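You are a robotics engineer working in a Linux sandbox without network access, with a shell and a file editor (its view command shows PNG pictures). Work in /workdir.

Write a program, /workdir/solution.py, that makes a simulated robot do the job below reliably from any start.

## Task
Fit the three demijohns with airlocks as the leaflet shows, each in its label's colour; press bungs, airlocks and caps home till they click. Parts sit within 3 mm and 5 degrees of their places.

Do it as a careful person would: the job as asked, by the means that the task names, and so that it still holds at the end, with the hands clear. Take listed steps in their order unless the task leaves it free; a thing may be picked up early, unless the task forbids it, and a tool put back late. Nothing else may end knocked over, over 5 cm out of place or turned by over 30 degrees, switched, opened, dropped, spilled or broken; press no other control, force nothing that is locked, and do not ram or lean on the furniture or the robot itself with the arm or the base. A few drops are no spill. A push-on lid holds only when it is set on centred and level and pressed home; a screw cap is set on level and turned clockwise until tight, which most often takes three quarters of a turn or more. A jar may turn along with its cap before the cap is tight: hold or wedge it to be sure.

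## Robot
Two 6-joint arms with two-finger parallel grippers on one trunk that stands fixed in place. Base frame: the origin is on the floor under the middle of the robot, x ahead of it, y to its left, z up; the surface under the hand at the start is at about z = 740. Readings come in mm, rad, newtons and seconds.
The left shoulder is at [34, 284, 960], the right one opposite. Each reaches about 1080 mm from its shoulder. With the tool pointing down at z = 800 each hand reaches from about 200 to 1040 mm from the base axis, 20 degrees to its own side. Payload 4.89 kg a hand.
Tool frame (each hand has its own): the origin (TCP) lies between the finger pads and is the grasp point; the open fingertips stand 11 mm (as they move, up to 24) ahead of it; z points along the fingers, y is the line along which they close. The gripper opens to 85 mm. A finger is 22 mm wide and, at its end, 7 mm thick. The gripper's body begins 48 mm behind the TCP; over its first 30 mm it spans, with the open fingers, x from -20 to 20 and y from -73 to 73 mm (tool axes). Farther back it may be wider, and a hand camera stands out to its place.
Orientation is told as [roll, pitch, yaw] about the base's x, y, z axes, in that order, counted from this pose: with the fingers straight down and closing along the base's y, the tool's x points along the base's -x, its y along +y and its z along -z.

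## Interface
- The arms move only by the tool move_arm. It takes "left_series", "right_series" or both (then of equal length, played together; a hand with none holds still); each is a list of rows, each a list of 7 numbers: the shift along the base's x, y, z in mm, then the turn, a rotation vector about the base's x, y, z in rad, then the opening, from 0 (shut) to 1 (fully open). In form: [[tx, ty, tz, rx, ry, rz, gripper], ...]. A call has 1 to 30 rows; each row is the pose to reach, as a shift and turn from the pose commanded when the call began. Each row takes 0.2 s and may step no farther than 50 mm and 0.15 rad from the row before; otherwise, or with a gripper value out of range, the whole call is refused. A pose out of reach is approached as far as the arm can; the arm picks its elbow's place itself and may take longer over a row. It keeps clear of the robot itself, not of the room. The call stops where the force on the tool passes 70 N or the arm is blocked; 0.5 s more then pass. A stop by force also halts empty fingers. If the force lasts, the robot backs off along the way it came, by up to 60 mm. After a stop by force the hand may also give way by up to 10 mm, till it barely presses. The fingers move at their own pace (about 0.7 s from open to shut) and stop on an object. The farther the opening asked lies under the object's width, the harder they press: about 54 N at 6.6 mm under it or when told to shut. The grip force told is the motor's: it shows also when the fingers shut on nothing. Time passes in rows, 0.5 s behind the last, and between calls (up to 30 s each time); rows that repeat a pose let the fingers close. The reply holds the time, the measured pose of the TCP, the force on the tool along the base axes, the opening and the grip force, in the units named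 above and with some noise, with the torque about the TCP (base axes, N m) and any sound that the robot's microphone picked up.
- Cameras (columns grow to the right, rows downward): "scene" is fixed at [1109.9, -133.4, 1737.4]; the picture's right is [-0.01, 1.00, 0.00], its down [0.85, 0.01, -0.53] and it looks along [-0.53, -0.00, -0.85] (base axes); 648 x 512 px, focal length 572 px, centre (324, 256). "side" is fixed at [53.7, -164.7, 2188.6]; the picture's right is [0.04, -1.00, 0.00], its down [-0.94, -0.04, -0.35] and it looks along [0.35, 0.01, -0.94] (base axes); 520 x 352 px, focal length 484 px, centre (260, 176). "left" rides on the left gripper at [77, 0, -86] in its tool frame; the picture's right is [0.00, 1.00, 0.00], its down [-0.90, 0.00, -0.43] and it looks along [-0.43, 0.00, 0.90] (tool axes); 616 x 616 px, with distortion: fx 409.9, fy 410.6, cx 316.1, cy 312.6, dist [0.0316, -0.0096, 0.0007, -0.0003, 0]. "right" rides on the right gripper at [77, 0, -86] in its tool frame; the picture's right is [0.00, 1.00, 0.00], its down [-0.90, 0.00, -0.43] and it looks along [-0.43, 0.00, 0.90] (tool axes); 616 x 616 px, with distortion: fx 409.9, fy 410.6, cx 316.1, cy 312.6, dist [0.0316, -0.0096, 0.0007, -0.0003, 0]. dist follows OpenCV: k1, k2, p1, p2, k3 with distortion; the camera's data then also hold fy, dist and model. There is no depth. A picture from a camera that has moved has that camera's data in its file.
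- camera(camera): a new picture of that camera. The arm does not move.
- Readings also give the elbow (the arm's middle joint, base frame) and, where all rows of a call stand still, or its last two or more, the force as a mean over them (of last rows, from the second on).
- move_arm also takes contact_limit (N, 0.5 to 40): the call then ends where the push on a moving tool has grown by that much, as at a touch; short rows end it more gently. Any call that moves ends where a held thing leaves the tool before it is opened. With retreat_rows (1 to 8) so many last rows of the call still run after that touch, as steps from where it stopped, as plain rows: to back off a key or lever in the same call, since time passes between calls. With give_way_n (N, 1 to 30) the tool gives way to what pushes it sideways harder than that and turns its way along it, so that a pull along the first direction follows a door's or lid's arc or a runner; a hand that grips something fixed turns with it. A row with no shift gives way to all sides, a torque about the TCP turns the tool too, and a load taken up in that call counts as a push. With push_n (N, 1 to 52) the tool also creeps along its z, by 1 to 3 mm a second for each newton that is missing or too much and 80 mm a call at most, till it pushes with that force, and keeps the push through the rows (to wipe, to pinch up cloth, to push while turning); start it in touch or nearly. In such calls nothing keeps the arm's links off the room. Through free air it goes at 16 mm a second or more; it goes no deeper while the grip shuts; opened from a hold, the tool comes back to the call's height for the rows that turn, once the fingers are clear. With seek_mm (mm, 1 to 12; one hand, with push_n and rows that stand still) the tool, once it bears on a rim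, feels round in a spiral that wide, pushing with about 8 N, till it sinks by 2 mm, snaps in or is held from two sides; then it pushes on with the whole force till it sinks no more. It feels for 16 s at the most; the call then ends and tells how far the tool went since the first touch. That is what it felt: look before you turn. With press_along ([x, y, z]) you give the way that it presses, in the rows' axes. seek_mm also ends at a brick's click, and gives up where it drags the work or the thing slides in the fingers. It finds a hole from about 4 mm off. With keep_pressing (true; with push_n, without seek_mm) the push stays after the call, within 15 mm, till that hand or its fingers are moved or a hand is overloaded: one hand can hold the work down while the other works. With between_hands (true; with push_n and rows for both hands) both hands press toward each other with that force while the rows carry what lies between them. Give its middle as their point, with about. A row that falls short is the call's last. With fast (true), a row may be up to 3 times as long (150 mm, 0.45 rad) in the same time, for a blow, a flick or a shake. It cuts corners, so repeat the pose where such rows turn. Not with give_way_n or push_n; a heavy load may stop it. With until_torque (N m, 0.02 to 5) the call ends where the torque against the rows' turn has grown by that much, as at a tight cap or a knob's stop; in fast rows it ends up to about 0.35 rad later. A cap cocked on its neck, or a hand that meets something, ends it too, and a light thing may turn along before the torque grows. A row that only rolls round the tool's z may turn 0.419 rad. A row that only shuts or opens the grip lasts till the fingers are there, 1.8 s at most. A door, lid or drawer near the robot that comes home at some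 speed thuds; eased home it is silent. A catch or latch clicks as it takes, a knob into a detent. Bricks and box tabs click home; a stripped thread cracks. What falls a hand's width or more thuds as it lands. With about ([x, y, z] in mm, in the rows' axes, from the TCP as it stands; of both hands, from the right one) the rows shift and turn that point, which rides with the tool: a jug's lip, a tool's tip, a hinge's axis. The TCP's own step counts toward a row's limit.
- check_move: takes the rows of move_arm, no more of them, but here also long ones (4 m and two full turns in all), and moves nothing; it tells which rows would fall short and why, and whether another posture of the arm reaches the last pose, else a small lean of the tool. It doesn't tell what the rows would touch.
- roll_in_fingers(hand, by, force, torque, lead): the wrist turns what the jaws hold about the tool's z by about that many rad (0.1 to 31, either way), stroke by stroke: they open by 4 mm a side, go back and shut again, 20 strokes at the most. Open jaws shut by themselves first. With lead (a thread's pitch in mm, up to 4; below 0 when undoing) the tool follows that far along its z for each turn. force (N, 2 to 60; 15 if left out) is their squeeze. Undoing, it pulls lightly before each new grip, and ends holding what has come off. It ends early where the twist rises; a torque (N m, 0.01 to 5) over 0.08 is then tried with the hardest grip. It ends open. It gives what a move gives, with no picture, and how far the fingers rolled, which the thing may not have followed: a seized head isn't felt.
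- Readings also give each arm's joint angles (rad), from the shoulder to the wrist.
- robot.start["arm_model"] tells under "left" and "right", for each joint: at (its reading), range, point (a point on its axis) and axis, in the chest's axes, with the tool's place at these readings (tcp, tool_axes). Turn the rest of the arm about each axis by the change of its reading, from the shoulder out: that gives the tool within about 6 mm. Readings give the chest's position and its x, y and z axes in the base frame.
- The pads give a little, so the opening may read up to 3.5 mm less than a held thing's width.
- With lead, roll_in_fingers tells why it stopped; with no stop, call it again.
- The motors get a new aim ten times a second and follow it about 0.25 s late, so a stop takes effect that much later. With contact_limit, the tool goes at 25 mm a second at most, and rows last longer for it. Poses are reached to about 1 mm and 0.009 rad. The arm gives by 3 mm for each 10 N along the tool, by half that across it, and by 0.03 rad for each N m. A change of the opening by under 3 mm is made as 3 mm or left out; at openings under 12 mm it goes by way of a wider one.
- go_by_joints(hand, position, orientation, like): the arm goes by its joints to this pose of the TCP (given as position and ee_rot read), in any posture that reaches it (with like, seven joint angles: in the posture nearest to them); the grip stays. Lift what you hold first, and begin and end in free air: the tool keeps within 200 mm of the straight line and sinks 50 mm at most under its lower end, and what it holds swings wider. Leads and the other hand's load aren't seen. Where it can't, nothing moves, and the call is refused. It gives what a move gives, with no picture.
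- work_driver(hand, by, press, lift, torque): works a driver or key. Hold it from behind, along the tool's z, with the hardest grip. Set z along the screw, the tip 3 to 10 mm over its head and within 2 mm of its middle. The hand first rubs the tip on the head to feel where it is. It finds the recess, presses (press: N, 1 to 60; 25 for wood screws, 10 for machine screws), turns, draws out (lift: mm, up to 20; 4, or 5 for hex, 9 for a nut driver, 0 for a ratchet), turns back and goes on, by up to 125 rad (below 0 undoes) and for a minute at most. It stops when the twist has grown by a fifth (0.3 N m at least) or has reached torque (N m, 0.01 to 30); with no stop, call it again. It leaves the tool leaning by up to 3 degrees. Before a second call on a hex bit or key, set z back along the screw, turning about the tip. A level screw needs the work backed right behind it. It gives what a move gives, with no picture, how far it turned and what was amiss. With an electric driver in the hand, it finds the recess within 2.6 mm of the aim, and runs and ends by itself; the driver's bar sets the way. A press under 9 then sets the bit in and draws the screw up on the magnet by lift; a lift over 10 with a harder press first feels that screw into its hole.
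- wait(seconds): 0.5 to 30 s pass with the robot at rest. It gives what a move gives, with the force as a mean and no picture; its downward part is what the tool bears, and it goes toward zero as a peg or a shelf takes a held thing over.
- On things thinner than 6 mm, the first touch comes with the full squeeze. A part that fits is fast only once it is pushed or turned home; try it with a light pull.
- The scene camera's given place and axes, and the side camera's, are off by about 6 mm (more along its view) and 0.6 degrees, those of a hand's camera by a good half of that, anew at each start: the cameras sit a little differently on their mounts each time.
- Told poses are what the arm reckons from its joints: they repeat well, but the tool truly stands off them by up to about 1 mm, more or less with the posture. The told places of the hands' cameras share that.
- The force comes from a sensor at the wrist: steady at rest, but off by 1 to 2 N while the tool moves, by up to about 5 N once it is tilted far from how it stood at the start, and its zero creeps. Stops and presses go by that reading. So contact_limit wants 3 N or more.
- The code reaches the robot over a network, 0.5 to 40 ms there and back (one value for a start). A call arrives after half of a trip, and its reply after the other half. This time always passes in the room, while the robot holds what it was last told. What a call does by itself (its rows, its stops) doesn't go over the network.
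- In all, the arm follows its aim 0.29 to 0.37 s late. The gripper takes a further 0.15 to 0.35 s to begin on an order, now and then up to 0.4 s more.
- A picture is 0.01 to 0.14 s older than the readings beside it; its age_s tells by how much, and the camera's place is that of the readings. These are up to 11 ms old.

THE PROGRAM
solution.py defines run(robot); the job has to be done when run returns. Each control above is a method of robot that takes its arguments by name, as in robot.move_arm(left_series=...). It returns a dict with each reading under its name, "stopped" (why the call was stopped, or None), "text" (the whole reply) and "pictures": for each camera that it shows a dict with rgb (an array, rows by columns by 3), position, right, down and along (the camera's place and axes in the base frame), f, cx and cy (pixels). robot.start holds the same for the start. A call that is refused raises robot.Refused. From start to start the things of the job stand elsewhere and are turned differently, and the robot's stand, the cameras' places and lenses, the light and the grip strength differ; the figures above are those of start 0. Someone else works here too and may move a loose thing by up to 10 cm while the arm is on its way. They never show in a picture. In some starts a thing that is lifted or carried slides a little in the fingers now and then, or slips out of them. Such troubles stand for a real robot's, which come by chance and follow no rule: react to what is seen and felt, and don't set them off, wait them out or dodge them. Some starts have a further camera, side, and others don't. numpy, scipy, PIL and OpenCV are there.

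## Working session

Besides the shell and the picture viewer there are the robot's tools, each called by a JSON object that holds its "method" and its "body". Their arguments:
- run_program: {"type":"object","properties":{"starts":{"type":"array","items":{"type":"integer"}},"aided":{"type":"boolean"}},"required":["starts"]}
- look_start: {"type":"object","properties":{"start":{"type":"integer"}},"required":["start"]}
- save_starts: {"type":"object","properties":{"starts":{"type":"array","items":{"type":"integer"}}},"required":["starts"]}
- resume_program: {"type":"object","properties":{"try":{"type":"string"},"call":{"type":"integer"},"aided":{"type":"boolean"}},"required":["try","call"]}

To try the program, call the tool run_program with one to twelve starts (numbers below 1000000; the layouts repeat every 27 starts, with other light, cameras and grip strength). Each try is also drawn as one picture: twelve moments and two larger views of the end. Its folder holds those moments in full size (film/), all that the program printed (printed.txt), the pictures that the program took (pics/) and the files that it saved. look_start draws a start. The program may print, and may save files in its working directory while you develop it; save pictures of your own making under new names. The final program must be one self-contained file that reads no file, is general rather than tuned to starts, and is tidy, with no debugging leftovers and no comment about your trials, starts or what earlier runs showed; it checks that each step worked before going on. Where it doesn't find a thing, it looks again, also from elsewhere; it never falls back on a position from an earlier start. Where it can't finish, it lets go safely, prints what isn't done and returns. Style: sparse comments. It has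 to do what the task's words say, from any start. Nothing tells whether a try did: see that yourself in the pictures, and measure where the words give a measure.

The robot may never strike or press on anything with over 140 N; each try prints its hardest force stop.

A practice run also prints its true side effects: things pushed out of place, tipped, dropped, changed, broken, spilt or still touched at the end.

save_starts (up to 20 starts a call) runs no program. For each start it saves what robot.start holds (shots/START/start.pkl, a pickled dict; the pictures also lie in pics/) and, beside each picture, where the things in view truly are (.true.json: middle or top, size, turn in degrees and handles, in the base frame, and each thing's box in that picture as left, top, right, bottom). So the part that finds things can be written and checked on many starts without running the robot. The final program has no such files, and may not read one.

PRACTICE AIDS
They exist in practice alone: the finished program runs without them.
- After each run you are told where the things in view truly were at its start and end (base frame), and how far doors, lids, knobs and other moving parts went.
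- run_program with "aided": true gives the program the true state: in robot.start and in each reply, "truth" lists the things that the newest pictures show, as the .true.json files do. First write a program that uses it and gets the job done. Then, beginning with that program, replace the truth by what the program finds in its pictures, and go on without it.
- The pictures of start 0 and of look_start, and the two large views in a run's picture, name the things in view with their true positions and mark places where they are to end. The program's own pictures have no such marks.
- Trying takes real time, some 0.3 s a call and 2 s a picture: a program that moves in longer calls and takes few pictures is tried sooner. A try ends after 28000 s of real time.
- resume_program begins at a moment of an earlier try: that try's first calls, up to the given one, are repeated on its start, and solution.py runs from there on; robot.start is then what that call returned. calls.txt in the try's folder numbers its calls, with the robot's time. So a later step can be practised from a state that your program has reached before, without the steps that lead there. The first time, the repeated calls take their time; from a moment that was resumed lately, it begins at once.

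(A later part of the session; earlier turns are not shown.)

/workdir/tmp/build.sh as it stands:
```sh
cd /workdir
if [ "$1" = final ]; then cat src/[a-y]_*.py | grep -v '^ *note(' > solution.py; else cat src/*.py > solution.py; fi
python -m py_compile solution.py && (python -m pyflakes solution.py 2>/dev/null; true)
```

```bash
cd /workdir && cat src/b_vision.py
```

```text
# ---------------------------------------------------------------- vision

def disc(radius):
    return cv2.getStructuringElement(cv2.MORPH_ELLIPSE, (2 * int(radius) + 1,) * 2)


def morph(mask, operation, radius):
    return cv2.morphologyEx(mask.astype(np.uint8), operation, disc(radius)) > 0


def sample(image, pixels):
    return cv2.remap(image, pixels.astype(np.float32), None, cv2.INTER_LINEAR)


def fill_hull(canvas, pixels, value=1):
    hull = cv2.convexHull(np.clip(pixels * 16, -1e5, 1e5).round().astype(np.int32))
    cv2.fillConvexPoly(canvas, hull, value, shift=4)
    return canvas


def told_pose(data):
    u, _, v = np.linalg.svd(np.stack([data['right'], data['down'], data['along']], 1))
    return np.array(data['position'], float), u @ v


def white_balance(rgb):
    """Gains that make the table grey."""
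    smooth = cv2.GaussianBlur(rgb[:len(rgb) // 2].astype(np.float32), (0, 0), 3.0).reshape(-1, 3)
    value = smooth.max(1)
    dull = smooth[(value - smooth.min(1) < 0.25 * value) & (value < 190)]
    if len(dull) < 1000:
        return np.ones(3)
    ratio = np.median(dull / (dull.mean(1, keepdims=True) + 1e-3), axis=0)
    return 1 / ratio


class Picture:
    """A picture of a hand's camera, with the pose of that hand."""

    def __init__(self, data, hand, opening):
        self.data, self.hand, self.opening = data, hand, opening
        self.size = np.array(data['rgb'].shape[1::-1])
        self.focal = np.array([data['f'], data.get('fy', data['f'])])
        self.middle = np.array([data['cx'], data['cy']])
        self.lens = np.array(data.get('dist', np.zeros(5)), float)
        self.told = told_pose(data)
        self.tool_axes = self.told[1] @ hand.mount[1].T
        self.tool_place = self.told[0] - self.tool_axes @ hand.mount[0]
        self.correct(hand.correction)
        self.parts = []

    def afresh(self):
        """The same picture without what has been worked out from its pixels."""
        picture = Picture(self.data, self.hand, self.opening)
        picture.parts = self.parts
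        return picture

    def correct(self, correction):
        self.eye = self.told[0] + self.told[1] @ correction[:3]
        self.axes = self.told[1] @ turn(correction[3:])

    def project(self, points):
        local = (points - self.eye) @ self.axes
        flat = local[..., :2] / np.maximum(local[..., 2:], 1.0)
        x, y = np.moveaxis(flat, -1, 0)
        k1, k2, p1, p2, k3 = self.lens
        r2 = np.minimum(x * x + y * y, 1.5)
        skew = np.stack([2 * p1 * x * y + p2 * (r2 + 2 * x * x), p1 * (r2 + 2 * y * y) + 2 * p2 * x * y], -1)
        bent = flat * (1 + r2 * (k1 + r2 * (k2 + r2 * k3)))[..., None] + skew
        return np.where(local[..., 2:] > 1.0, bent * self.focal + self.middle, -1e3)

    def on_level(self, pixel, z):
        flat = cv2.undistortPoints(((pixel - self.middle) / self.focal)[None, None], np.eye(3), self.lens)
        ray = self.axes @ np.append(flat, 1)
        return self.eye + ray * (z - self.eye[2]) / min(ray[2], -1e-3)

    @cached_property
    def gripper(self):
        """The fingers as solids; the pads keep their faces, so that a held part shows."""
        boxes = gripper_boxes(self.opening)[:-2]
        boxes[:2] = [Box(box.centre + 1.5 * Y * np.sign(box.centre[1]), box.axes, box.half + 1.5) for box in boxes[:2]]
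        return [Box(self.tool_place + self.tool_axes @ box.centre, self.tool_axes @ box.axes, box.half)
                for box in boxes]

    def shows(self, points, solids, border=5):
        pixels = self.project(points)
        inside = ((pixels > border) & (pixels < self.size - 1 - border)).all(-1)
        inside[inside] = ~hidden(points[inside], self.eye, solids)
        return inside

    def silhouette(self, solids, margin=0):
        canvas = np.zeros(self.size[::-1], np.uint8)
        for solid in solids:
            corners = solid.corners()
            corners = corners[(corners - self.eye) @ self.axes[:, 2] > 15]
            if len(corners) > 2:
                fill_hull(canvas, self.project(corners))
        return morph(canvas, cv2.MORPH_DILATE, margin)

    def clear_of(self, solids):
        return ~(self.silhouette(self.gripper, 4) | self.silhouette(solids, 2))

    @cached_property
    def rgb(self):
        return (self.data['rgb'] * self.hand.balance).astype(np.float32)

    @cached_property
    def hsv(self):
        smooth = cv2.GaussianBlur(self.rgb, (0, 0), 0.8)
        return cv2.split(cv2.cvtColor(smooth, cv2.COLOR_RGB2HSV))

    @cached_property
    def gradient(self):
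        """Along columns and rows, for each colour, relative to the brightness."""
        smooth = cv2.GaussianBlur(self.rgb, (0, 0), 0.9)
        level = cv2.GaussianBlur(self.rgb.max(2), (0, 0), 8.0)[..., None] + 30
        return [cv2.Sobel(smooth, -1, dx, 1 - dx) / (8 * level) for dx in (1, 0)]

    @cached_property
    def table(self):
        """Bare table top: wide, smooth, grey and fairly dark."""
        smooth = cv2.GaussianBlur(self.rgb, (0, 0), 2.0)
        value = smooth.max(2)
        log = np.log(smooth.mean(2) + 20)
        slope = np.hypot(cv2.Sobel(log, -1, 1, 0), cv2.Sobel(log, -1, 0, 1)) / 8
        plain = (slope < 0.018) & (value - smooth.min(2) < 0.1 * value + 3) & (value < 200)
        labels, count = ndimage.label(morph(plain & self.clear_of([]), cv2.MORPH_OPEN, 5))
        if not count:
            return plain & False
        index = np.arange(1, count + 1)
        area, level = np.bincount(labels.ravel())[1:], ndimage.mean(value, labels, index)
        usual = level[np.argmax(area / level ** 2)]
        return morph(np.isin(labels, index[(area > 600) & (level < 1.4 * usual)]), cv2.MORPH_DILATE, 3)

    @cached_property
    def masks(self):
        hue, saturation, value = self.hsv
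        weight = cv2.resize(self.table.astype(np.float32), None, fx=0.125, fy=0.125, interpolation=cv2.INTER_AREA)
        small = cv2.resize(value * self.table, weight.shape[::-1], interpolation=cv2.INTER_AREA)
        ground = ((cv2.GaussianBlur(small, (0, 0), 4) + 0.1) / (cv2.GaussianBlur(weight, (0, 0), 4) + 1e-3))
        ground = cv2.resize(ground, tuple(self.size))
        lit = value * saturation > 16
        return {'red': lit & (saturation > 0.42) & ((hue < 16) | (hue > 345)),
                'yellow': lit & (saturation > 0.5) & (hue > 38) & (hue < 68),
                'blue': lit & (saturation > 0.35) & (hue > 200) & (hue < 238),
                'white': (saturation < 0.22) & (value > 1.25 * ground + 12),
                'wood': lit & (saturation > 0.18) & (saturation < 0.65) & (hue > 18) & (hue < 48)}


class Fit(NamedTuple):
    thing: object
    support: float    # share of the edges in view that the picture bears out
    count: int


def twist(shift=(0, 0, 0), spin=(0, 0, 0)):
    return np.concatenate([shift, spin]).astype(float)


def edge_profiles(picture, points, tangents, reach):
    """Offsets across each edge, the strength of the picture's edges there, and the normals."""
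    pixels = picture.project(points)
    along = unit(picture.project(points + 0.05 * tangents) - pixels)
    normals = along[:, ::-1] * [-1, 1]
    offsets = np.arange(-reach - 1, reach + 1.5, 1.0)
    places = pixels[:, None] + offsets[:, None] * normals[:, None]
    gx, gy = (sample(g, places) for g in picture.gradient)
    across, lengthwise = (norm(gx * v[:, :1, None] + gy * v[:, 1:, None]) for v in (normals, along))
    before, here, after = across[:, :-2], across[:, 1:-1], across[:, 2:]
    peak = (here >= before) & (here > after) & (here > 1.8 * lengthwise[:, 1:-1])
    strength = peak * here ** 2 / (here ** 2 + 0.025 ** 2)
    fine = 0.5 * (after - before) / np.maximum(2 * here - before - after, 1e-6)
    return offsets[1:-1] + np.clip(fine, -0.5, 0.5), strength, normals


def fit_edges(picture, thing, pivot, motions, others=(), search=True):
    """Moves a model till its edges lie on the picture's.

    motions are twists about the pivot; the search goes up to once each of them, either way.
    """
    motions = np.array(motions)
    screens = picture.gripper + list(others)
    support, count = 0.0, 0
    for span in (1.0, 0.25) * search + (0, 0, 0):
        points, tangents = thing.edges(picture.eye)
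        seen = picture.shows(points, screens + thing.solids())
        points, tangents, count = points[seen], tangents[seen], int(seen.sum())
        if count < 20:
            return Fit(thing, 0.0, count)
        flows = motions[:, None, :3] + np.cross(motions[:, None, 3:], points - pivot)
        flows = (picture.project(points + 0.01 * flows) - picture.project(points)) * 100
        reach = int(min(span * norm(flows).sum(0).max(), 70)) + 3
        offsets, strength, normals = edge_profiles(picture, points, tangents, reach)
        effect = (flows * normals).sum(-1).T
        rows = np.arange(count)
        if span:
            sweep = span * np.percentile(abs(effect), 90, axis=0)
            ticks = np.clip(np.ceil(sweep), 1, 11).astype(int)
            while np.prod(2 * ticks + 1) > 40000:
                ticks[ticks.argmax()] -= 1
            width = 1.0 + 1.5 * (sweep / ticks).max()
            tent = -(np.arange(-int(width), int(width) + 1) / width) ** 2
            score = ndimage.grey_dilation(strength, structure=tent[None], mode='constant')
            trials = np.array(list(itertools.product(*[np.linspace(-span, span, 2 * t + 1) for t in ticks])))
            columns = np.clip((trials @ effect.T).round().astype(int) + reach, 0, 2 * reach)
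            amount = trials[np.argmax(score[rows, columns].mean(1) - 0.01 * norm(trials))]
        else:
            best = np.argmax(strength / (1 + (offsets / 1.5) ** 2), axis=1)
            gap, trust = offsets[rows, best], strength[rows, best]
            amount = np.zeros(len(motions))
            for _ in range(5):
                weight = trust / (1 + ((gap - effect @ amount) / 0.8) ** 2)
                amount = np.linalg.solve((effect.T * weight) @ effect + 4 * np.eye(len(motions)),
                                         (effect.T * weight) @ gap)
            support = float(np.mean(trust * (abs(gap - effect @ amount) < 1.5)))
        move = amount @ motions
        thing = thing.moved(move[:3], move[3:], pivot)
    return Fit(thing, support, count)


def refine_resting(picture, part, others):
    motions = [twist(X * 4), twist(Y * 4)]
    if part.propped:
        motions += [twist(unit(part.centre - picture.eye) * 8)] + [twist(spin=0.17 * v) for v in crosswise(part.axis)]
    elif part.lying:
        motions += [twist(spin=Z * 0.15)]
    return fit_edges(picture, part, part.centre, motions, others)


def rest_poses(colour, kinds, strays):
    """Groups of parts in the poses in which they can rest, likeliest first; strays may rest in any pose."""
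    around = [heading(a) for a in np.arange(24) * np.pi / 12]
    anyhow = [heading(2.4 * i) * np.sqrt(1 - z * z) + Z * z for i, z in enumerate(np.linspace(1, -1, 140))]
    groups = [[(kind, Z) for kind in ('collar', 'bung', 'float', 'cap')],
              [('airlock', axis) for axis in around],
              [('airlock', Z), ('airlock', -Z), ('bung', -Z)],
              [(kind, axis) for kind in ('collar', 'float', 'cap') for axis in around[:12]],
              [('bung', unit(axis + Z * 0.48)) for axis in around], [('bung', axis) for axis in around]]
    groups = [[Part(kind, colour, Z, axis) for kind, axis in group if kind in kinds] for group in groups]
    return groups + [[Part(kind, colour, Z, axis, propped=True) for axis in anyhow
                      if axis[2] > -0.1 or kind in ('bung', 'airlock')] for kind in strays]


def match_blob(picture, colour, spot, clear, poses):
    """Each of the posed parts where its silhouette best explains the colour round a spot."""
    view = unit(spot - picture.eye)
    frame = np.array(crosswise(view))
    span, size = 76, 46
    ticks = np.arange(-span, span + 1.0)
    pixels = picture.project(spot + np.stack(np.meshgrid(ticks, ticks), -1) @ frame)
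    paint, bright, known = (sample(m.astype(np.float32), pixels)
                            for m in (picture.masks[colour] & clear, picture.masks['white'] & clear, clear))

    def flatten(points):
        rays = points - picture.eye
        return (rays * (norm(spot - picture.eye) / (rays @ view))[:, None]) @ frame.T + size

    def draw(points):
        canvas = fill_hull(np.zeros((2 * (2 * size + 1),) * 2, np.uint8), 2 * flatten(points) + 0.5)
        return cv2.resize(canvas.astype(np.float32), None, fx=0.5, fy=0.5, interpolation=cv2.INTER_AREA)

    def overlap(image, template):
        return cv2.matchTemplate(image, template, cv2.TM_CCORR)

    for pose in poses:
        part = pose.resting_at(spot)
        kind, axis, tubes = part.kind, part.axis, part.solids()
        body = np.max([draw(t.corners()) for t in tubes[:2]], axis=0)
        if kind == 'collar':
            body -= np.min([draw(end) for end in tubes[0].ends(tubes[0].inner)], axis=0)
        rim = cv2.dilate(body, disc(7)) - cv2.dilate(body, disc(1))
        pale = 0 * body
        if kind == 'airlock':
            cup, pipe = (draw(tube.corners()) for tube in tubes[2:])
            mouth = draw(tubes[2].ends(tubes[2].inner)[1])
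            veil = np.maximum(cup - mouth, pipe) * (axis @ view < 0)
            rim, body, pale = rim * (1 - cup), body * (1 - veil), 0.35 * cup * (1 - body) * part.lying
        elif kind == 'float':    # only what faces up is bright for certain
            end = draw(tubes[0].ends(tubes[0].outer)[int(axis @ view < 0)])
            lit = body - end if part.lying else end
            body, pale = lit, 0.2 * (body - lit)
        shown = overlap(known, body + pale)
        score = (overlap(paint, body) + overlap(bright, pale)) / (shown + overlap(paint, rim) + 1e-3)
        share = np.minimum(shown / (body + pale).sum(), overlap(known, rim) / (rim.sum() + 1e-3) + 0.1)
        share = np.minimum(share, overlap(known, body) / (body.sum() + 1e-3))
        unlikely = part.upset and (kind == 'float' or not part.propped)
        score *= 0.93 * share if unlikely else 0.5 + 0.5 * share
        row, column = np.unravel_index(score.argmax(), score.shape)
        ray = part.centre + (np.array([column, row]) - (span - size)) @ frame - picture.eye
        centre = picture.eye + ray * (part.centre[2] - picture.eye[2]) / ray[2]
        yield replace(part, centre=centre, score=float(score[row, column]))


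def identify(picture, colour, spot, clear, groups, screens, doubt):
    """The fit that best explains a blob by both silhouette and edges, or None.

    The first group holds what is known to lie there; in doubt, only that can end the search early.
    """
    best, merit = None, 0.95
    for poses in groups:
        parts = sorted(match_blob(picture, colour, spot, clear, poses), key=lambda part: -part.score)
        for rank, part in enumerate(parts):
            most, spread = (45, 0.2) if part.propped else (6 if doubt else 3, 0.1)
            if rank >= most or part.score < max(0.56 if doubt else 0.66, parts[0].score - spread):
                break
            fit = refine_resting(picture, part, screens)
            value = part.score + 0.8 * fit.support - 0.1 * part.propped + 0.05 * (poses is groups[0])
            if value > merit and -6 < fit.thing.altitude < 35:
                best, merit = fit, value
        plain = best and best.thing.score > 0.8 and best.thing.score + best.support > 1.55
        if plain and (poses is groups[0] or not doubt):
            break
    return best


def stands_on_table(picture, part, clear, share):
    """Whether that share of the surroundings is table top, which sets a part off from its print on the leaflet."""
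    _, saturation, _ = picture.hsv
    outline = picture.silhouette(part.solids())
    away = cv2.distanceTransform((~outline).astype(np.uint8), cv2.DIST_L2, 3)
    away *= norm(part.centre - picture.eye) / picture.focal[0]
    ring = (away > 4) & (away < 12) & clear
    grey = ring & (saturation < 0.25) & ~picture.masks['white']
    return grey.sum() > share * ring.sum() and (picture.table & (away < 25)).any()


def find_parts(picture, screens, wanted, known, strays):
    """The loose parts in a picture; wanted tells the kinds for each colour, strays the names of fallen parts."""
    clear = picture.clear_of(screens)
    off_table = cv2.distanceTransform((~picture.table).astype(np.uint8), cv2.DIST_L2, 3)
    found = []
    for colour, kinds in wanted.items():
        mask = picture.masks[colour]
        if colour == 'white':
            clear = clear & ~picture.silhouette([s for part in found for s in part.solids()], 3)
        waiting = morph(mask & clear, cv2.MORPH_OPEN, 1)
        for _ in range(40):
            count, labels, stats, middles = cv2.connectedComponentsWithStats(waiting.astype(np.uint8))
            if count < 2:
                break
            blob = 1 + np.argmax(stats[1:, cv2.CC_STAT_AREA])
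            spot = picture.on_level(middles[blob], TABLE + 15)
            distance = norm(spot - picture.eye)
            used, scale = labels == blob, distance / picture.focal[0]
            area = used.sum() * scale ** 2
            if 150 < area < 9000 and distance < 720 and spot[0] > 250 and off_table[used].min() * scale < 22:
                hints = [part for part in known if part.colour == colour and norm(part.centre - spot) < 45]
                fallen = [kind for kind in kinds if f'{colour} {kind}' in strays]
                groups = [hints] + rest_poses(colour, kinds, fallen)
                fit = identify(picture, colour, spot, clear, groups, screens, bool(fallen))
                if fit:
                    part, support, _ = fit
                    covered = picture.silhouette(part.solids(), 3)
                    if (support > 0.25 and (covered & used).sum() > 0.25 * used.sum()
                            and stands_on_table(picture, part, clear, 0.3 if fallen else 0.7 if part.upset else 0.45)):
                        part = replace(part, score=max(part.score, (part.score + support) / 2))
                        found.append(right_way_round(picture, part, screens, known))
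                        used, clear = covered, clear & ~(covered & mask)
            waiting &= ~used
    return found


def colour_share(picture, part, screens):
    """How much of a part's outline shows its colour; None where the picture can't tell."""
    points = part.edges(picture.eye)[0]
    points = points[~hidden(points, picture.eye, part.solids())]
    seen = picture.shows(points, picture.gripper + screens)
    if seen.mean() < 0.35:
        return None
    mask = picture.masks[part.colour] | picture.masks['white'] & (part.kind == 'airlock')
    mask = morph(mask, cv2.MORPH_DILATE, 3).astype(np.float32)
    return float(sample(mask, picture.project(points[seen])[None]).mean())


def is_seated(picture, stand, kind, colour):
    """Whether the picture shows a part on its seat; a float's top is plain white, an empty cup is not."""
    seat = stand.seat(kind, colour)
    if kind != 'float':
        return (colour_share(picture, seat, stand.without(kind, colour).solids()) or 0) > 0.6
    points = np.concatenate([circle(seat.at(seat.shape.length), Z, radius)[0] for radius in (3, 6)])
    low, high = np.percentile(sample(picture.rgb, picture.project(points)[None]).min(-1), (15, 85))
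    return picture.shows(points, picture.gripper).all() and low > max(0.86 * high, 110)


def roughness(picture, part, screens):
    """How much relief the end that faces the camera shows; None where the picture can't tell."""
    outward = part.axis * np.sign((picture.eye - part.centre) @ part.axis)
    face = part.centre + outward * part.shape.length / 2
    ticks = np.linspace(-1, 1, 25)
    grid = np.stack(np.meshgrid(ticks, ticks), -1)
    points = face + 0.82 * part.shape.radius * grid @ np.array(crosswise(part.axis))
    inside = norm(grid) <= 1
    seen = picture.shows(points[inside], picture.gripper + screens)
    if not seen.all() or norm(face - picture.eye) > 420 or unit(picture.eye - face) @ outward < 0.3:
        return None
    shade = np.log(sample(cv2.GaussianBlur(picture.rgb.mean(2), (0, 0), 1.2), picture.project(points)) + 10)
    smooth = cv2.GaussianBlur(shade * inside, (0, 0), 2.5) / (cv2.GaussianBlur(1.0 * inside, (0, 0), 2.5) + 1e-6)
    return float(np.std((shade - smooth)[inside]))


def right_way_round(picture, part, screens, known=()):
    """Caps and floats have the same outline either way round, but their foot is hollow."""
    if part.kind not in ('cap', 'float'):
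        return part
    relief = roughness(picture, part, screens)
    note('relief', picture, part, relief)
    if relief is None:
        reverse = any(str(p) == str(part) and norm(p.centre - part.centre) < 25 and p.axis @ part.axis < -0.5
                      for p in known)
    else:
        reverse = (relief > 0.05) == ((picture.eye - part.centre) @ part.axis > 0)
    return replace(part, axis=-part.axis) if reverse else part


def track_stand(picture, stand, pivot, others=(), reach=5.0):
    return fit_edges(picture, stand, pivot, [twist(X * reach), twist(Y * reach), twist(spin=Z * reach / 200)], others)


def find_stand(pictures):
    """Looks for the three coloured bands in a row; gives a rough stand, or None."""
    step = 5.0
    spots = table_grid(np.arange(350, 1100, step), np.arange(-650, 550, step))
    evidence = {colour: np.zeros(spots.shape[:2], np.float32) for colour in COLOURS}
    for picture in pictures:
        facing = unit((picture.eye - spots) * [1, 1, 0])
        sideways = np.cross(Z, facing)
        layers = np.dstack([picture.masks[c] for c in COLOURS]).astype(np.float32)
        votes = 0
        for angle, (height, weight) in itertools.product(np.linspace(-0.9, 0.9, 7),
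                                                         ((16, 1), (26, 1), (36, 1), (50, -1), (-8, -1))):
            radial = np.cos(angle) * facing + np.sin(angle) * sideways
            votes = votes + weight * sample(layers, picture.project(spots + 53 * radial + Z * height)) / 21
        for i, colour in enumerate(COLOURS):
            evidence[colour] = np.maximum(evidence[colour], votes[..., i])
    best = (0.25, None)
    for yaw, colours in itertools.product(np.radians(np.arange(-60, 61, 2)), itertools.permutations(COLOURS)):
        offset = np.round(heading(yaw + np.pi / 2)[:2] * Stand.SPACING / step).astype(int)
        score = np.cbrt(np.prod([np.roll(evidence[c], (1 - i) * offset, (0, 1))
                                 for i, c in enumerate(colours)], axis=0))
        index = np.unravel_index(score.argmax(), score.shape)
        if score[index] > best[0]:
            best = (score[index], Stand(spots[index], yaw, colours))
    return best[1]


def calibrate(sightings):
    """The correction to a camera's told pose that makes its (picture, part) sightings agree."""
    anchors, rows = [], []
    for picture, part in sightings:
        top = part.at(part.shape.length)
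        same = [i for i, (name, place) in enumerate(anchors) if name == str(part) and norm(place - top) < 25]
        if not same:
            anchors.append((str(part), top))
        rows.append((picture, same[0] if same else len(anchors) - 1, picture.project(top)))
    places = np.array([place for _, place in anchors])
    scale = np.array([1, 1, 1, 0.002, 0.002, 0.002])

    def misses(values):
        shifted = places + np.pad(values[6:].reshape(-1, 2), ((0, 0), (0, 1)))
        for picture in {row[0] for row in rows}:
            picture.correct(values[:6] * scale)
        return np.concatenate([values[:6] * 0.05] + [p.project(shifted[i]) - pixel for p, i, pixel in rows])

    values = np.zeros(6 + 2 * len(anchors))
    for loss in ('soft_l1', 'cauchy'):
        values = least_squares(misses, values, loss=loss, f_scale=0.7).x
    if np.median(abs(misses(values)[6:])) > 1.0:
        raise Setback('the views of the table do not agree')
    return values[:6] * scale
```

```bash
cd /workdir && bash tmp/build.sh final && awk 'length>120' solution.py | wc -l && grep -n 'note\b\|DROPS\|MISAIM\|truth\|open(' solution.py; wc -l solution.py; cp solution.py old/solution_final_run34.py; rm -rf old/src_run34; cp -r src old/src_run34
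```

```text
0
2154 solution.py
```

{"method": "run_program", "body": {"starts": [152,153,154,155,156,157,158,159,160,161,162,163]}}

```text
start 152: the program ran to its end; ended at 918 s after 417 calls; force stops 0; side effects: none; picture: runs/034_start152/film.png
truly, at the start (base frame, mm): red neck collar middle [616.0, 106.0, 746.0], turned 58.0 degrees; bell float middle [566.0, -485.0, 755.0], turned -96.0 degrees; yellow neck collar middle [811.0, 86.0, 746.0], turned 100.0 degrees; bell float middle [483.0, -35.0, 755.0], turned 52.0 degrees; blue neck collar middle [853.0, -155.0, 746.0], turned -24.0 degrees; bell float middle [606.0, -312.0, 755.0], turned 90.0 degrees; red bung middle [712.0, 93.0, 754.0], turned -72.0 degrees; red airlock middle [857.0, -248.0, 759.0], turned -12.0 degrees; red dust cap middle [850.0, -482.0, 750.0], turned -88.0 degrees; yellow bung middle [439.0, 184.0, 754.0], turned -53.0 degrees; yellow airlock middle [689.0, -573.0, 759.0], turned -86.0 degrees; yellow dust cap middle [878.0, -610.0, 750.0], turned 26.0 degrees; blue bung middle [604.0, 26.0, 754.0], turned -33.0 degrees; blue airlock middle [648.0, -481.0, 759.0], turned 68.0 degrees; blue dust cap middle [611.0, -213.0, 750.0], turned -136.0 degrees; demijohn stand middle [720.0, -190.0, 827.0], turned -90.0 degrees
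truly, at the end (base frame, mm): red neck collar middle [720.0, -70.0, 898.0], turned 58.0 degrees; bell float middle [721.0, -70.0, 964.0], turned -96.0 degrees; yellow neck collar middle [721.0, -191.0, 898.0], turned 100.0 degrees; bell float middle [721.0, -190.0, 964.0], turned 53.0 degrees; blue neck collar middle [720.0, -310.0, 898.0], turned -24.0 degrees; bell float middle [721.0, -310.0, 964.0], turned 99.0 degrees; red bung middle [720.0, -70.0, 914.0], turned -72.0 degrees; red airlock middle [720.0, -70.0, 942.0], turned -177.0 degrees; red dust cap middle [720.0, -70.0, 976.0], turned -88.0 degrees; yellow bung middle [720.0, -190.0, 914.0], turned -54.0 degrees; yellow airlock middle [720.0, -190.0, 942.0], turned -163.0 degrees; yellow dust cap middle [720.0, -190.0, 976.0], turned 27.0 degrees; blue bung middle [720.0, -310.0, 914.0], turned -22.0 degrees; blue airlock middle [720.0, -310.0, 942.0], turned -171.0 degrees; blue dust cap middle [720.0, -310.0, 976.0], turned -137.0 degrees
All three demijohns are fitted.

start 153: the program ran to its end; ended at 812 s after 388 calls; force stops 0; side effects: none; picture: runs/034_start153/film.png
truly, at the start (base frame, mm): red neck collar middle [451.0, -140.0, 746.0], turned 123.0 degrees; bell float middle [405.0, -39.0, 755.0], turned 98.0 degrees; yellow neck collar middle [814.0, -20.0, 746.0], turned -102.0 degrees; bell float middle [854.0, -160.0, 755.0], turned -27.0 degrees; blue neck collar middle [588.0, 74.0, 746.0], turned -42.0 degrees; bell float middle [798.0, -479.0, 755.0], turned -40.0 degrees; red bung middle [716.0, -14.0, 754.0], turned 72.0 degrees; red airlock middle [783.0, -351.0, 759.0], turned 162.0 degrees; red dust cap middle [543.0, -490.0, 750.0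], turned 122.0 degrees; yellow bung middle [717.0, 65.0, 754.0], turned 47.0 degrees; yellow airlock middle [559.0, -631.0, 759.0], turned 164.0 degrees; yellow dust cap middle [914.0, -458.0, 750.0], turned 126.0 degrees; blue bung middle [529.0, -255.0, 754.0], turned 115.0 degrees; blue airlock middle [623.0, -537.0, 759.0], turned 74.0 degrees; blue dust cap middle [455.0, -301.0, 750.0], turned 28.0 degrees; demijohn stand middle [670.0, -240.0, 827.0], turned -90.0 degrees
truly, at the end (base frame, mm): red neck collar middle [671.0, -120.0, 898.0], turned 123.0 degrees; bell float middle [671.0, -120.0, 964.0], turned 98.0 degrees; yellow neck collar middle [671.0, -240.0, 898.0], turned -102.0 degrees; bell float middle [671.0, -240.0, 964.0], turned -28.0 degrees; blue neck collar middle [671.0, -360.0, 898.0], turned -43.0 degrees; bell float middle [670.0, -360.0, 964.0], turned -40.0 degrees; red bung middle [670.0, -120.0, 914.0], turned 71.0 degrees; red airlock middle [670.0, -120.0, 942.0], turned -165.0 degrees; red dust cap middle [670.0, -120.0, 976.0], turned 123.0 degrees; yellow bung middle [670.0, -240.0, 914.0], turned 46.0 degrees; yellow airlock middle [670.0, -240.0, 942.0], turned 179.0 degrees; yellow dust cap middle [670.0, -240.0, 976.0], turned 126.0 degrees; blue bung middle [670.0, -360.0, 914.0], turned 115.0 degrees; blue airlock middle [670.0, -360.0, 942.0], turned 180.0 degrees; blue dust cap middle [670.0, -360.0, 976.0], turned 28.0 degrees
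All three demijohns are fitted.

start 154: the program ran to its end; ended at 887 s after 412 calls; force stops 0; side effects: none; picture: runs/034_start154/film.png
truly, at the start (base frame, mm): red neck collar middle [896.0, 169.0, 746.0], turned 129.0 degrees; bell float middle [931.0, -19.0, 755.0], turned 42.0 degrees; yellow neck collar middle [949.0, -199.0, 746.0], turned -147.0 degrees; bell float middle [714.0, -33.0, 755.0], turned 97.0 degrees; blue neck collar middle [502.0, -26.0, 746.0], turned 69.0 degrees; bell float middle [723.0, -89.0, 755.0], turned 28.0 degrees; red bung middle [704.0, 92.0, 754.0], turned 94.0 degrees; red airlock middle [518.0, -360.0, 759.0], turned -9.0 degrees; red dust cap middle [700.0, -636.0, 750.0], turned 20.0 degrees; yellow bung middle [606.0, -101.0, 754.0], turned 163.0 degrees; yellow airlock middle [663.0, -180.0, 759.0], turned -86.0 degrees; yellow dust cap middle [555.0, -272.0, 750.0], turned 43.0 degrees; blue bung middle [1023.0, 80.0, 754.0], turned 86.0 degrees; blue airlock middle [731.0, -477.0, 759.0], turned 152.0 degrees; blue dust cap middle [1024.0, -497.0, 750.0], turned -113.0 degrees; demijohn stand middle [820.0, -190.0, 827.0], turned -90.0 degrees
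truly, at the end (base frame, mm): red neck collar middle [820.0, -69.0, 898.0], turned 128.0 degrees; bell float middle [821.0, -70.0, 964.0], turned 44.0 degrees; yellow neck collar middle [821.0, -190.0, 898.0], turned 92.0 degrees; bell float middle [820.0, -190.0, 964.0], turned 97.0 degrees; blue neck collar middle [820.0, -310.0, 898.0], turned 64.0 degrees; bell float middle [821.0, -310.0, 964.0], turned 28.0 degrees; red bung middle [820.0, -70.0, 914.0], turned 95.0 degrees; red airlock middle [820.0, -70.0, 942.0], turned 150.0 degrees; red dust cap middle [820.0, -70.0, 976.0], turned 20.0 degrees; yellow bung middle [820.0, -190.0, 914.0], turned 164.0 degrees; yellow airlock middle [820.0, -190.0, 942.0], turned -178.0 degrees; yellow dust cap middle [820.0, -190.0, 976.0], turned 44.0 degrees; blue bung middle [820.0, -310.0, 914.0], turned 87.0 degrees; blue airlock middle [820.0, -310.0, 942.0], turned 180.0 degrees; blue dust cap middle [820.0, -310.0, 976.0], turned -113.0 degrees
Trying again: the blue collar is not between the fingers
All three demijohns are fitted.

start 155: the program ran to its end; ended at 873 s after 391 calls; force stops 0; side effects: none; picture: runs/034_start155/film.png
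truly, at the start (base frame, mm): red neck collar middle [632.0, 139.0, 746.0], turned 115.0 degrees; bell float middle [590.0, -357.0, 755.0], turned -77.0 degrees; yellow neck collar middle [779.0, 162.0, 746.0], turned -21.0 degrees; bell float middle [586.0, 54.0, 755.0], turned -170.0 degrees; blue neck collar middle [882.0, -51.0, 746.0], turned 75.0 degrees; bell float middle [877.0, -257.0, 755.0], turned 133.0 degrees; red bung middle [895.0, 140.0, 754.0], turned -50.0 degrees; red airlock middle [954.0, -452.0, 759.0], turned -50.0 degrees; red dust cap middle [920.0, -330.0, 750.0], turned -160.0 degrees; yellow bung middle [462.0, -95.0, 754.0], turned 65.0 degrees; yellow airlock middle [763.0, -633.0, 759.0], turned -134.0 degrees; yellow dust cap middle [664.0, -494.0, 750.0], turned 31.0 degrees; blue bung middle [504.0, 1.0, 754.0], turned 103.0 degrees; blue airlock middle [583.0, -207.0, 759.0], turned 51.0 degrees; blue dust cap middle [652.0, -408.0, 750.0], turned 4.0 degrees; demijohn stand middle [770.0, -140.0, 827.0], turned -90.0 degrees
truly, at the end (base frame, mm): red neck collar middle [769.0, -20.0, 898.0], turned 114.0 degrees; bell float middle [770.0, -20.0, 964.0], turned -78.0 degrees; yellow neck collar middle [770.0, -141.0, 898.0], turned -21.0 degrees; bell float middle [770.0, -140.0, 964.0], turned -170.0 degrees; blue neck collar middle [770.0, -259.0, 898.0], turned -165.0 degrees; bell float middle [771.0, -260.0, 964.0], turned 133.0 degrees; red bung middle [770.0, -20.0, 914.0], turned -49.0 degrees; red airlock middle [770.0, -20.0, 942.0], turned -165.0 degrees; red dust cap middle [770.0, -20.0, 976.0], turned -160.0 degrees; yellow bung middle [770.0, -140.0, 914.0], turned 66.0 degrees; yellow airlock middle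 [770.0, -140.0, 942.0], turned -150.0 degrees; yellow dust cap middle [770.0, -140.0, 976.0], turned 31.0 degrees; blue bung middle [770.0, -260.0, 914.0], turned 105.0 degrees; blue airlock middle [770.0, -260.0, 942.0], turned 165.0 degrees; blue dust cap middle [770.0, -260.0, 976.0], turned 4.0 degrees
All three demijohns are fitted.

start 156: the program ran to its end; ended at 1022 s after 463 calls; force stops 0; side effects: none; picture: runs/034_start156/film.png
truly, at the start (base frame, mm): red neck collar middle [622.0, 182.0, 746.0], turned 143.0 degrees; bell float middle [370.0, -89.0, 755.0], turned 110.0 degrees; yellow neck collar middle [816.0, -74.0, 746.0], turned -26.0 degrees; bell float middle [836.0, -197.0, 755.0], turned -37.0 degrees; blue neck collar middle [369.0, 16.0, 746.0], turned 58.0 degrees; bell float middle [428.0, -505.0, 755.0], turned 23.0 degrees; red bung middle [663.0, 65.0, 754.0], turned -122.0 degrees; red airlock middle [365.0, -345.0, 759.0], turned -52.0 degrees; red dust cap middle [524.0, -387.0, 750.0], turned -138.0 degrees; yellow bung middle [542.0, -31.0, 754.0], turned 60.0 degrees; yellow airlock middle [816.0, -461.0, 759.0], turned 171.0 degrees; yellow dust cap middle [627.0, -539.0, 750.0], turned -74.0 degrees; blue bung middle [615.0, -14.0, 754.0], turned -77.0 degrees; blue airlock middle [819.0, -349.0, 759.0], turned -54.0 degrees; blue dust cap middle [525.0, -244.0, 750.0], turned -97.0 degrees; demijohn stand middle [670.0, -240.0, 827.0], turned -90.0 degrees
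truly, at the end (base frame, mm): red neck collar middle [670.0, -120.0, 898.0], turned 144.0 degrees; bell float middle [670.0, -238.0, 964.0], turned 109.0 degrees; yellow neck collar middle [671.0, -240.0, 898.0], turned -26.0 degrees; bell float middle [671.0, -360.0, 964.0], turned -37.0 degrees; blue neck collar middle [671.0, -360.0, 898.0], turned 58.0 degrees; bell float middle [670.0, -120.0, 964.0], turned 24.0 degrees; red bung middle [670.0, -120.0, 914.0], turned -122.0 degrees; red airlock middle [670.0, -120.0, 942.0], turned 178.0 degrees; red dust cap middle [670.0, -120.0, 976.0], turned -139.0 degrees; yellow bung middle [670.0, -239.0, 914.0], turned 60.0 degrees; yellow airlock middle [670.0, -239.0, 943.0], turned -100.0 degrees; yellow dust cap middle [670.0, -238.0, 976.0], turned -74.0 degrees; blue bung middle [670.0, -360.0, 914.0], turned -75.0 degrees; blue airlock middle [670.0, -360.0, 942.0], turned 165.0 degrees; blue dust cap middle [670.0, -360.0, 976.0], turned 149.0 degrees
Trying again: the yellow airlock is not in the fingers
Trying again: there is no free grasp of the yellow airlock
Trying again: the blue cap is not in the fingers
Trying again: the blue cap is not in the fingers
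All three demijohns are fitted.

start 157: the program ran to its end; ended at 882 s after 421 calls; force stops 0; side effects: none; picture: runs/034_start157/film.png
truly, at the start (base frame, mm): red neck collar middle [788.0, -67.0, 746.0], turned 166.0 degrees; bell float middle [486.0, -2.0, 755.0], turned -87.0 degrees; yellow neck collar middle [396.0, 2.0, 746.0], turned -108.0 degrees; bell float middle [475.0, 48.0, 755.0], turned 38.0 degrees; blue neck collar middle [765.0, 198.0, 746.0], turned 155.0 degrees; bell float middle [512.0, -69.0, 755.0], turned 69.0 degrees; red bung middle [457.0, 222.0, 754.0], turned 108.0 degrees; red airlock middle [581.0, -387.0, 759.0], turned 95.0 degrees; red dust cap middle [394.0, -296.0, 750.0], turned -108.0 degrees; yellow bung middle [553.0, 236.0, 754.0], turned -3.0 degrees; yellow airlock middle [838.0, -452.0, 759.0], turned -161.0 degrees; yellow dust cap middle [604.0, -605.0, 750.0], turned -125.0 degrees; blue bung middle [417.0, -125.0, 754.0], turned 164.0 degrees; blue airlock middle [617.0, -517.0, 759.0], turned 65.0 degrees; blue dust cap middle [786.0, -270.0, 750.0], turned 59.0 degrees; demijohn stand middle [670.0, -140.0, 827.0], turned -90.0 degrees
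truly, at the end (base frame, mm): red neck collar middle [671.0, -20.0, 898.0], turned 165.0 degrees; bell float middle [670.0, -140.0, 964.0], turned -86.0 degrees; yellow neck collar middle [671.0, -140.0, 898.0], turned -108.0 degrees; bell float middle [670.0, -20.0, 964.0], turned 39.0 degrees; blue neck collar middle [670.0, -259.0, 898.0], turned 80.0 degrees; bell float middle [670.0, -260.0, 964.0], turned 73.0 degrees; red bung middle [670.0, -20.0, 914.0], turned 109.0 degrees; red airlock middle [670.0, -20.0, 942.0], turned -165.0 degrees; red dust cap middle [670.0, -20.0, 976.0], turned -108.0 degrees; yellow bung middle [670.0, -140.0, 914.0], turned -1.0 degrees; yellow airlock middle [670.0, -140.0, 942.0], turned -164.0 degrees; yellow dust cap middle [670.0, -140.0, 976.0], turned -125.0 degrees; blue bung middle [670.0, -260.0, 914.0], turned 168.0 degrees; blue airlock middle [670.0, -260.0, 942.0], turned -175.0 degrees; blue dust cap middle [671.0, -260.0, 976.0], turned 58.0 degrees
Trying again: the red collar is not between the fingers
All three demijohns are fitted.

start 158: the program ran to its end; ended at 923 s after 411 calls; force stops 0; side effects: none; picture: runs/034_start158/film.png
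truly, at the start (base frame, mm): red neck collar middle [907.0, 46.0, 746.0], turned 91.0 degrees; bell float middle [968.0, -341.0, 755.0], turned -76.0 degrees; yellow neck collar middle [771.0, 224.0, 746.0], turned 147.0 degrees; bell float middle [722.0, -176.0, 755.0], turned -86.0 degrees; blue neck collar middle [957.0, -102.0, 746.0], turned 120.0 degrees; bell float middle [676.0, -561.0, 755.0], turned -23.0 degrees; red bung middle [659.0, -214.0, 754.0], turned -68.0 degrees; red airlock middle [757.0, -576.0, 759.0], turned 123.0 degrees; red dust cap middle [657.0, -297.0, 750.0], turned -112.0 degrees; yellow bung middle [938.0, 203.0, 754.0], turned 80.0 degrees; yellow airlock middle [757.0, -477.0, 759.0], turned 52.0 degrees; yellow dust cap middle [957.0, -627.0, 750.0], turned 153.0 degrees; blue bung middle [652.0, 80.0, 754.0], turned -82.0 degrees; blue airlock middle [735.0, -709.0, 759.0], turned -44.0 degrees; blue dust cap middle [664.0, -99.0, 750.0], turned 55.0 degrees; demijohn stand middle [820.0, -190.0, 827.0], turned -90.0 degrees
truly, at the end (base frame, mm): red neck collar middle [820.0, -70.0, 898.0], turned 91.0 degrees; bell float middle [821.0, -310.0, 964.0], turned -76.0 degrees; yellow neck collar middle [821.0, -189.0, 898.0], turned 147.0 degrees; bell float middle [820.0, -188.0, 964.0], turned -88.0 degrees; blue neck collar middle [820.0, -309.0, 898.0], turned -120.0 degrees; bell float middle [822.0, -70.0, 964.0], turned -28.0 degrees; red bung middle [820.0, -70.0, 914.0], turned -72.0 degrees; red airlock middle [820.0, -70.0, 942.0], turned 178.0 degrees; red dust cap middle [820.0, -70.0, 976.0], turned -117.0 degrees; yellow bung middle [820.0, -189.0, 914.0], turned 48.0 degrees; yellow airlock middle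 [820.0, -189.0, 942.0], turned -177.0 degrees; yellow dust cap middle [820.0, -188.0, 976.0], turned 153.0 degrees; blue bung middle [820.0, -310.0, 914.0], turned -78.0 degrees; blue airlock middle [820.0, -310.0, 942.0], turned 163.0 degrees; blue dust cap middle [820.0, -310.0, 976.0], turned 56.0 degrees
All three demijohns are fitted.

start 159: the program ran to its end; ended at 926 s after 406 calls; force stops 0; side effects: none; picture: runs/034_start159/film.png
truly, at the start (base frame, mm): red neck collar middle [788.0, 268.0, 746.0], turned 151.0 degrees; bell float middle [845.0, 135.0, 755.0], turned -134.0 degrees; yellow neck collar middle [948.0, -45.0, 746.0], turned -44.0 degrees; bell float middle [690.0, 44.0, 755.0], turned -7.0 degrees; blue neck collar middle [685.0, 305.0, 746.0], turned -50.0 degrees; bell float middle [690.0, -214.0, 755.0], turned -146.0 degrees; red bung middle [950.0, 303.0, 754.0], turned 174.0 degrees; red airlock middle [609.0, -434.0, 759.0], turned -154.0 degrees; red dust cap middle [595.0, -168.0, 750.0], turned -2.0 degrees; yellow bung middle [905.0, 174.0, 754.0], turned 106.0 degrees; yellow airlock middle [966.0, -241.0, 759.0], turned 102.0 degrees; yellow dust cap middle [789.0, -447.0, 750.0], turned 153.0 degrees; blue bung middle [693.0, -59.0, 754.0], turned -56.0 degrees; blue airlock middle [964.0, -550.0, 759.0], turned -73.0 degrees; blue dust cap middle [660.0, 124.0, 750.0], turned 12.0 degrees; demijohn stand middle [820.0, -90.0, 827.0], turned -90.0 degrees
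truly, at the end (base frame, mm): red neck collar middle [821.0, 30.0, 898.0], turned 151.0 degrees; bell float middle [819.0, 29.0, 964.0], turned -133.0 degrees; yellow neck collar middle [819.0, -91.0, 898.0], turned 36.0 degrees; bell float middle [820.0, -91.0, 964.0], turned -9.0 degrees; blue neck collar middle [821.0, -210.0, 898.0], turned -50.0 degrees; bell float middle [821.0, -210.0, 964.0], turned -146.0 degrees; red bung middle [820.0, 30.0, 914.0], turned 173.0 degrees; red airlock middle [820.0, 30.0, 942.0], turned -164.0 degrees; red dust cap middle [820.0, 30.0, 976.0], turned -106.0 degrees; yellow bung middle [820.0, -90.0, 914.0], turned 106.0 degrees; yellow airlock middle [820.0, -90.0, 942.0], turned 180.0 degrees; yellow dust cap middle [820.0, -90.0, 976.0], turned 152.0 degrees; blue bung middle [820.0, -210.0, 914.0], turned -57.0 degrees; blue airlock middle [820.0, -210.0, 942.0], turned -180.0 degrees; blue dust cap middle [820.0, -210.0, 976.0], turned 11.0 degrees
All three demijohns are fitted.

start 160: the program ran to its end; ended at 889 s after 401 calls; force stops 0; side effects: none; picture: runs/034_start160/film.png
truly, at the start (base frame, mm): red neck collar middle [823.0, 97.0, 746.0], turned 91.0 degrees; bell float middle [495.0, -258.0, 755.0], turned -123.0 degrees; yellow neck collar middle [843.0, -155.0, 746.0], turned -168.0 degrees; bell float middle [488.0, -342.0, 755.0], turned -124.0 degrees; blue neck collar middle [657.0, 235.0, 746.0], turned 178.0 degrees; bell float middle [622.0, -168.0, 755.0], turned -77.0 degrees; red bung middle [835.0, -1.0, 754.0], turned 166.0 degrees; red airlock middle [579.0, -322.0, 759.0], turned 142.0 degrees; red dust cap middle [788.0, -673.0, 750.0], turned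 -31.0 degrees; yellow bung middle [471.0, 170.0, 754.0], turned 179.0 degrees; yellow airlock middle [863.0, -463.0, 759.0], turned 135.0 degrees; yellow dust cap middle [696.0, -478.0, 750.0], turned 171.0 degrees; blue bung middle [901.0, 121.0, 754.0], turned 91.0 degrees; blue airlock middle [459.0, -515.0, 759.0], turned 74.0 degrees; blue dust cap middle [582.0, -58.0, 750.0], turned -76.0 degrees; demijohn stand middle [720.0, -190.0, 827.0], turned -90.0 degrees
truly, at the end (base frame, mm): red neck collar middle [720.0, -70.0, 898.0], turned 91.0 degrees; bell float middle [720.0, -189.0, 964.0], turned -122.0 degrees; yellow neck collar middle [720.0, -190.0, 898.0], turned -167.0 degrees; bell float middle [719.0, -71.0, 964.0], turned -121.0 degrees; blue neck collar middle [720.0, -310.0, 898.0], turned 59.0 degrees; bell float middle [720.0, -310.0, 964.0], turned -68.0 degrees; red bung middle [720.0, -70.0, 914.0], turned 167.0 degrees; red airlock middle [719.0, -70.0, 942.0], turned -178.0 degrees; red dust cap middle [719.0, -71.0, 976.0], turned 41.0 degrees; yellow bung middle [720.0, -190.0, 914.0], turned -180.0 degrees; yellow airlock middle [720.0, -190.0, 942.0], turned -147.0 degrees; yellow dust cap middle [720.0, -190.0, 976.0], turned 169.0 degrees; blue bung middle [720.0, -310.0, 914.0], turned 70.0 degrees; blue airlock middle [720.0, -310.0, 942.0], turned -171.0 degrees; blue dust cap middle [720.0, -310.0, 976.0], turned -77.0 degrees
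All three demijohns are fitted.

start 161: the program ran to its end; ended at 844 s after 381 calls; force stops 0; side effects: none; picture: runs/034_start161/film.png
truly, at the start (base frame, mm): red neck collar middle [607.0, 17.0, 746.0], turned 94.0 degrees; bell float middle [491.0, -176.0, 755.0], turned 79.0 degrees; yellow neck collar middle [723.0, 10.0, 746.0], turned 1.0 degrees; bell float middle [595.0, -579.0, 755.0], turned 177.0 degrees; blue neck collar middle [907.0, -148.0, 746.0], turned -56.0 degrees; bell float middle [677.0, -357.0, 755.0], turned 8.0 degrees; red bung middle [883.0, -258.0, 754.0], turned -72.0 degrees; red airlock middle [640.0, -273.0, 759.0], turned -179.0 degrees; red dust cap middle [938.0, -391.0, 750.0], turned -35.0 degrees; yellow bung middle [568.0, 117.0, 754.0], turned 17.0 degrees; yellow airlock middle [912.0, -633.0, 759.0], turned 45.0 degrees; yellow dust cap middle [649.0, -429.0, 750.0], turned -42.0 degrees; blue bung middle [504.0, 16.0, 754.0], turned -48.0 degrees; blue airlock middle [493.0, -503.0, 759.0], turned -17.0 degrees; blue dust cap middle [705.0, -534.0, 750.0], turned -75.0 degrees
truly, at the end (base frame, mm): red neck collar middle [770.0, -120.0, 898.0], turned 94.0 degrees; bell float middle [770.0, -240.0, 964.0], turned 79.0 degrees; yellow neck collar middle [771.0, -239.0, 898.0], turned 1.0 degrees; bell float middle [771.0, -119.0, 964.0], turned 177.0 degrees; blue neck collar middle [770.0, -360.0, 898.0], turned -55.0 degrees; bell float middle [771.0, -360.0, 964.0], turned 8.0 degrees; red bung middle [770.0, -120.0, 914.0], turned 46.0 degrees; red airlock middle [770.0, -120.0, 942.0], turned 165.0 degrees; red dust cap middle [771.0, -119.0, 976.0], turned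 -110.0 degrees; yellow bung middle [770.0, -240.0, 914.0], turned 16.0 degrees; yellow airlock middle [770.0, -240.0, 942.0], turned 177.0 degrees; yellow dust cap middle [770.0, -240.0, 976.0], turned -45.0 degrees; blue bung middle [770.0, -360.0, 914.0], turned -47.0 degrees; blue airlock middle [770.0, -360.0, 942.0], turned 180.0 degrees; blue dust cap middle [770.0, -360.0, 976.0], turned -76.0 degrees
All three demijohns are fitted.

start 162: the program ran to its end; ended at 872 s after 398 calls; force stops 0; side effects: none; picture: runs/034_start162/film.png
truly, at the start (base frame, mm): red neck collar middle [566.0, -29.0, 746.0], turned -90.0 degrees; bell float middle [467.0, -51.0, 755.0], turned 118.0 degrees; yellow neck collar middle [790.0, -106.0, 746.0], turned -110.0 degrees; bell float middle [413.0, 74.0, 755.0], turned -44.0 degrees; blue neck collar middle [622.0, 290.0, 746.0], turned 112.0 degrees; bell float middle [623.0, -352.0, 755.0], turned 97.0 degrees; red bung middle [686.0, 120.0, 754.0], turned 135.0 degrees; red airlock middle [834.0, -229.0, 759.0], turned -160.0 degrees; red dust cap middle [520.0, -213.0, 750.0], turned 154.0 degrees; yellow bung middle [867.0, 89.0, 754.0], turned 144.0 degrees; yellow airlock middle [841.0, -313.0, 759.0], turned -11.0 degrees; yellow dust cap middle [532.0, -574.0, 750.0], turned 56.0 degrees; blue bung middle [459.0, 15.0, 754.0], turned -114.0 degrees; blue airlock middle [572.0, -435.0, 759.0], turned -101.0 degrees; blue dust cap middle [387.0, -211.0, 750.0], turned -5.0 degrees; demijohn stand middle [670.0, -140.0, 827.0], turned -90.0 degrees
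truly, at the end (base frame, mm): red neck collar middle [670.0, -21.0, 898.0], turned -90.0 degrees; bell float middle [670.0, -139.0, 964.0], turned 118.0 degrees; yellow neck collar middle [671.0, -140.0, 898.0], turned -20.0 degrees; bell float middle [670.0, -19.0, 964.0], turned -44.0 degrees; blue neck collar middle [670.0, -260.0, 898.0], turned 108.0 degrees; red bung middle [670.0, -20.0, 914.0], turned 135.0 degrees; red airlock middle [670.0, -20.0, 942.0], turned -165.0 degrees; red dust cap middle [670.0, -20.0, 976.0], turned 154.0 degrees; yellow bung middle [670.0, -140.0, 914.0], turned 139.0 degrees; yellow airlock middle [670.0, -140.0, 942.0], turned -166.0 degrees; yellow dust cap middle [670.0, -140.0, 976.0], turned 57.0 degrees; blue bung middle [670.0, -260.0, 914.0], turned -113.0 degrees; blue airlock middle [670.0, -260.0, 942.0], turned -180.0 degrees; blue dust cap middle [670.0, -260.0, 976.0], turned -4.0 degrees
All three demijohns are fitted.

start 163: the program ran to its end; ended at 1012 s after 439 calls; force stops 0; side effects: none; picture: runs/034_start163/film.png
truly, at the start (base frame, mm): red neck collar middle [843.0, 191.0, 746.0], turned 26.0 degrees; bell float middle [955.0, 26.0, 755.0], turned -172.0 degrees; yellow neck collar middle [661.0, -60.0, 746.0], turned -13.0 degrees; bell float middle [671.0, 76.0, 755.0], turned 154.0 degrees; blue neck collar middle [889.0, -88.0, 746.0], turned 87.0 degrees; bell float middle [722.0, -393.0, 755.0], turned -63.0 degrees; red bung middle [587.0, 87.0, 754.0], turned 91.0 degrees; red airlock middle [613.0, -542.0, 759.0], turned -116.0 degrees; red dust cap middle [918.0, -452.0, 750.0], turned 178.0 degrees; yellow bung middle [759.0, 141.0, 754.0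], turned 165.0 degrees; yellow airlock middle [701.0, -461.0, 759.0], turned -165.0 degrees; yellow dust cap middle [537.0, -399.0, 750.0], turned -21.0 degrees; blue bung middle [577.0, -155.0, 754.0], turned -140.0 degrees; blue airlock middle [912.0, -197.0, 759.0], turned -27.0 degrees; blue dust cap middle [504.0, -153.0, 750.0], turned -8.0 degrees; demijohn stand middle [770.0, -140.0, 827.0], turned -90.0 degrees
truly, at the end (base frame, mm): red neck collar middle [771.0, -21.0, 898.0], turned 25.0 degrees; bell float middle [769.0, -19.0, 964.0], turned -171.0 degrees; yellow neck collar middle [770.0, -140.0, 898.0], turned -13.0 degrees; bell float middle [770.0, -140.0, 964.0], turned 152.0 degrees; blue neck collar middle [771.0, -260.0, 898.0], turned -33.0 degrees; bell float middle [770.0, -260.0, 964.0], turned 113.0 degrees; red bung middle [770.0, -20.0, 914.0], turned 90.0 degrees; red airlock middle [770.0, -20.0, 942.0], turned -170.0 degrees; red dust cap middle [770.0, -20.0, 976.0], turned 179.0 degrees; yellow bung middle [770.0, -140.0, 914.0], turned 165.0 degrees; yellow airlock middle [770.0, -140.0, 942.0], turned -160.0 degrees; yellow dust cap middle [770.0, -140.0, 976.0], turned -16.0 degrees; blue bung middle [770.0, -260.0, 914.0], turned -137.0 degrees; blue airlock middle [770.0, -260.0, 942.0], turned -166.0 degrees; blue dust cap middle [770.0, -260.0, 976.0], turned -8.0 degrees
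Trying again: the white float is not in the fingers
Trying again: the white float is not between the fingers
All three demijohns are fitted.
```

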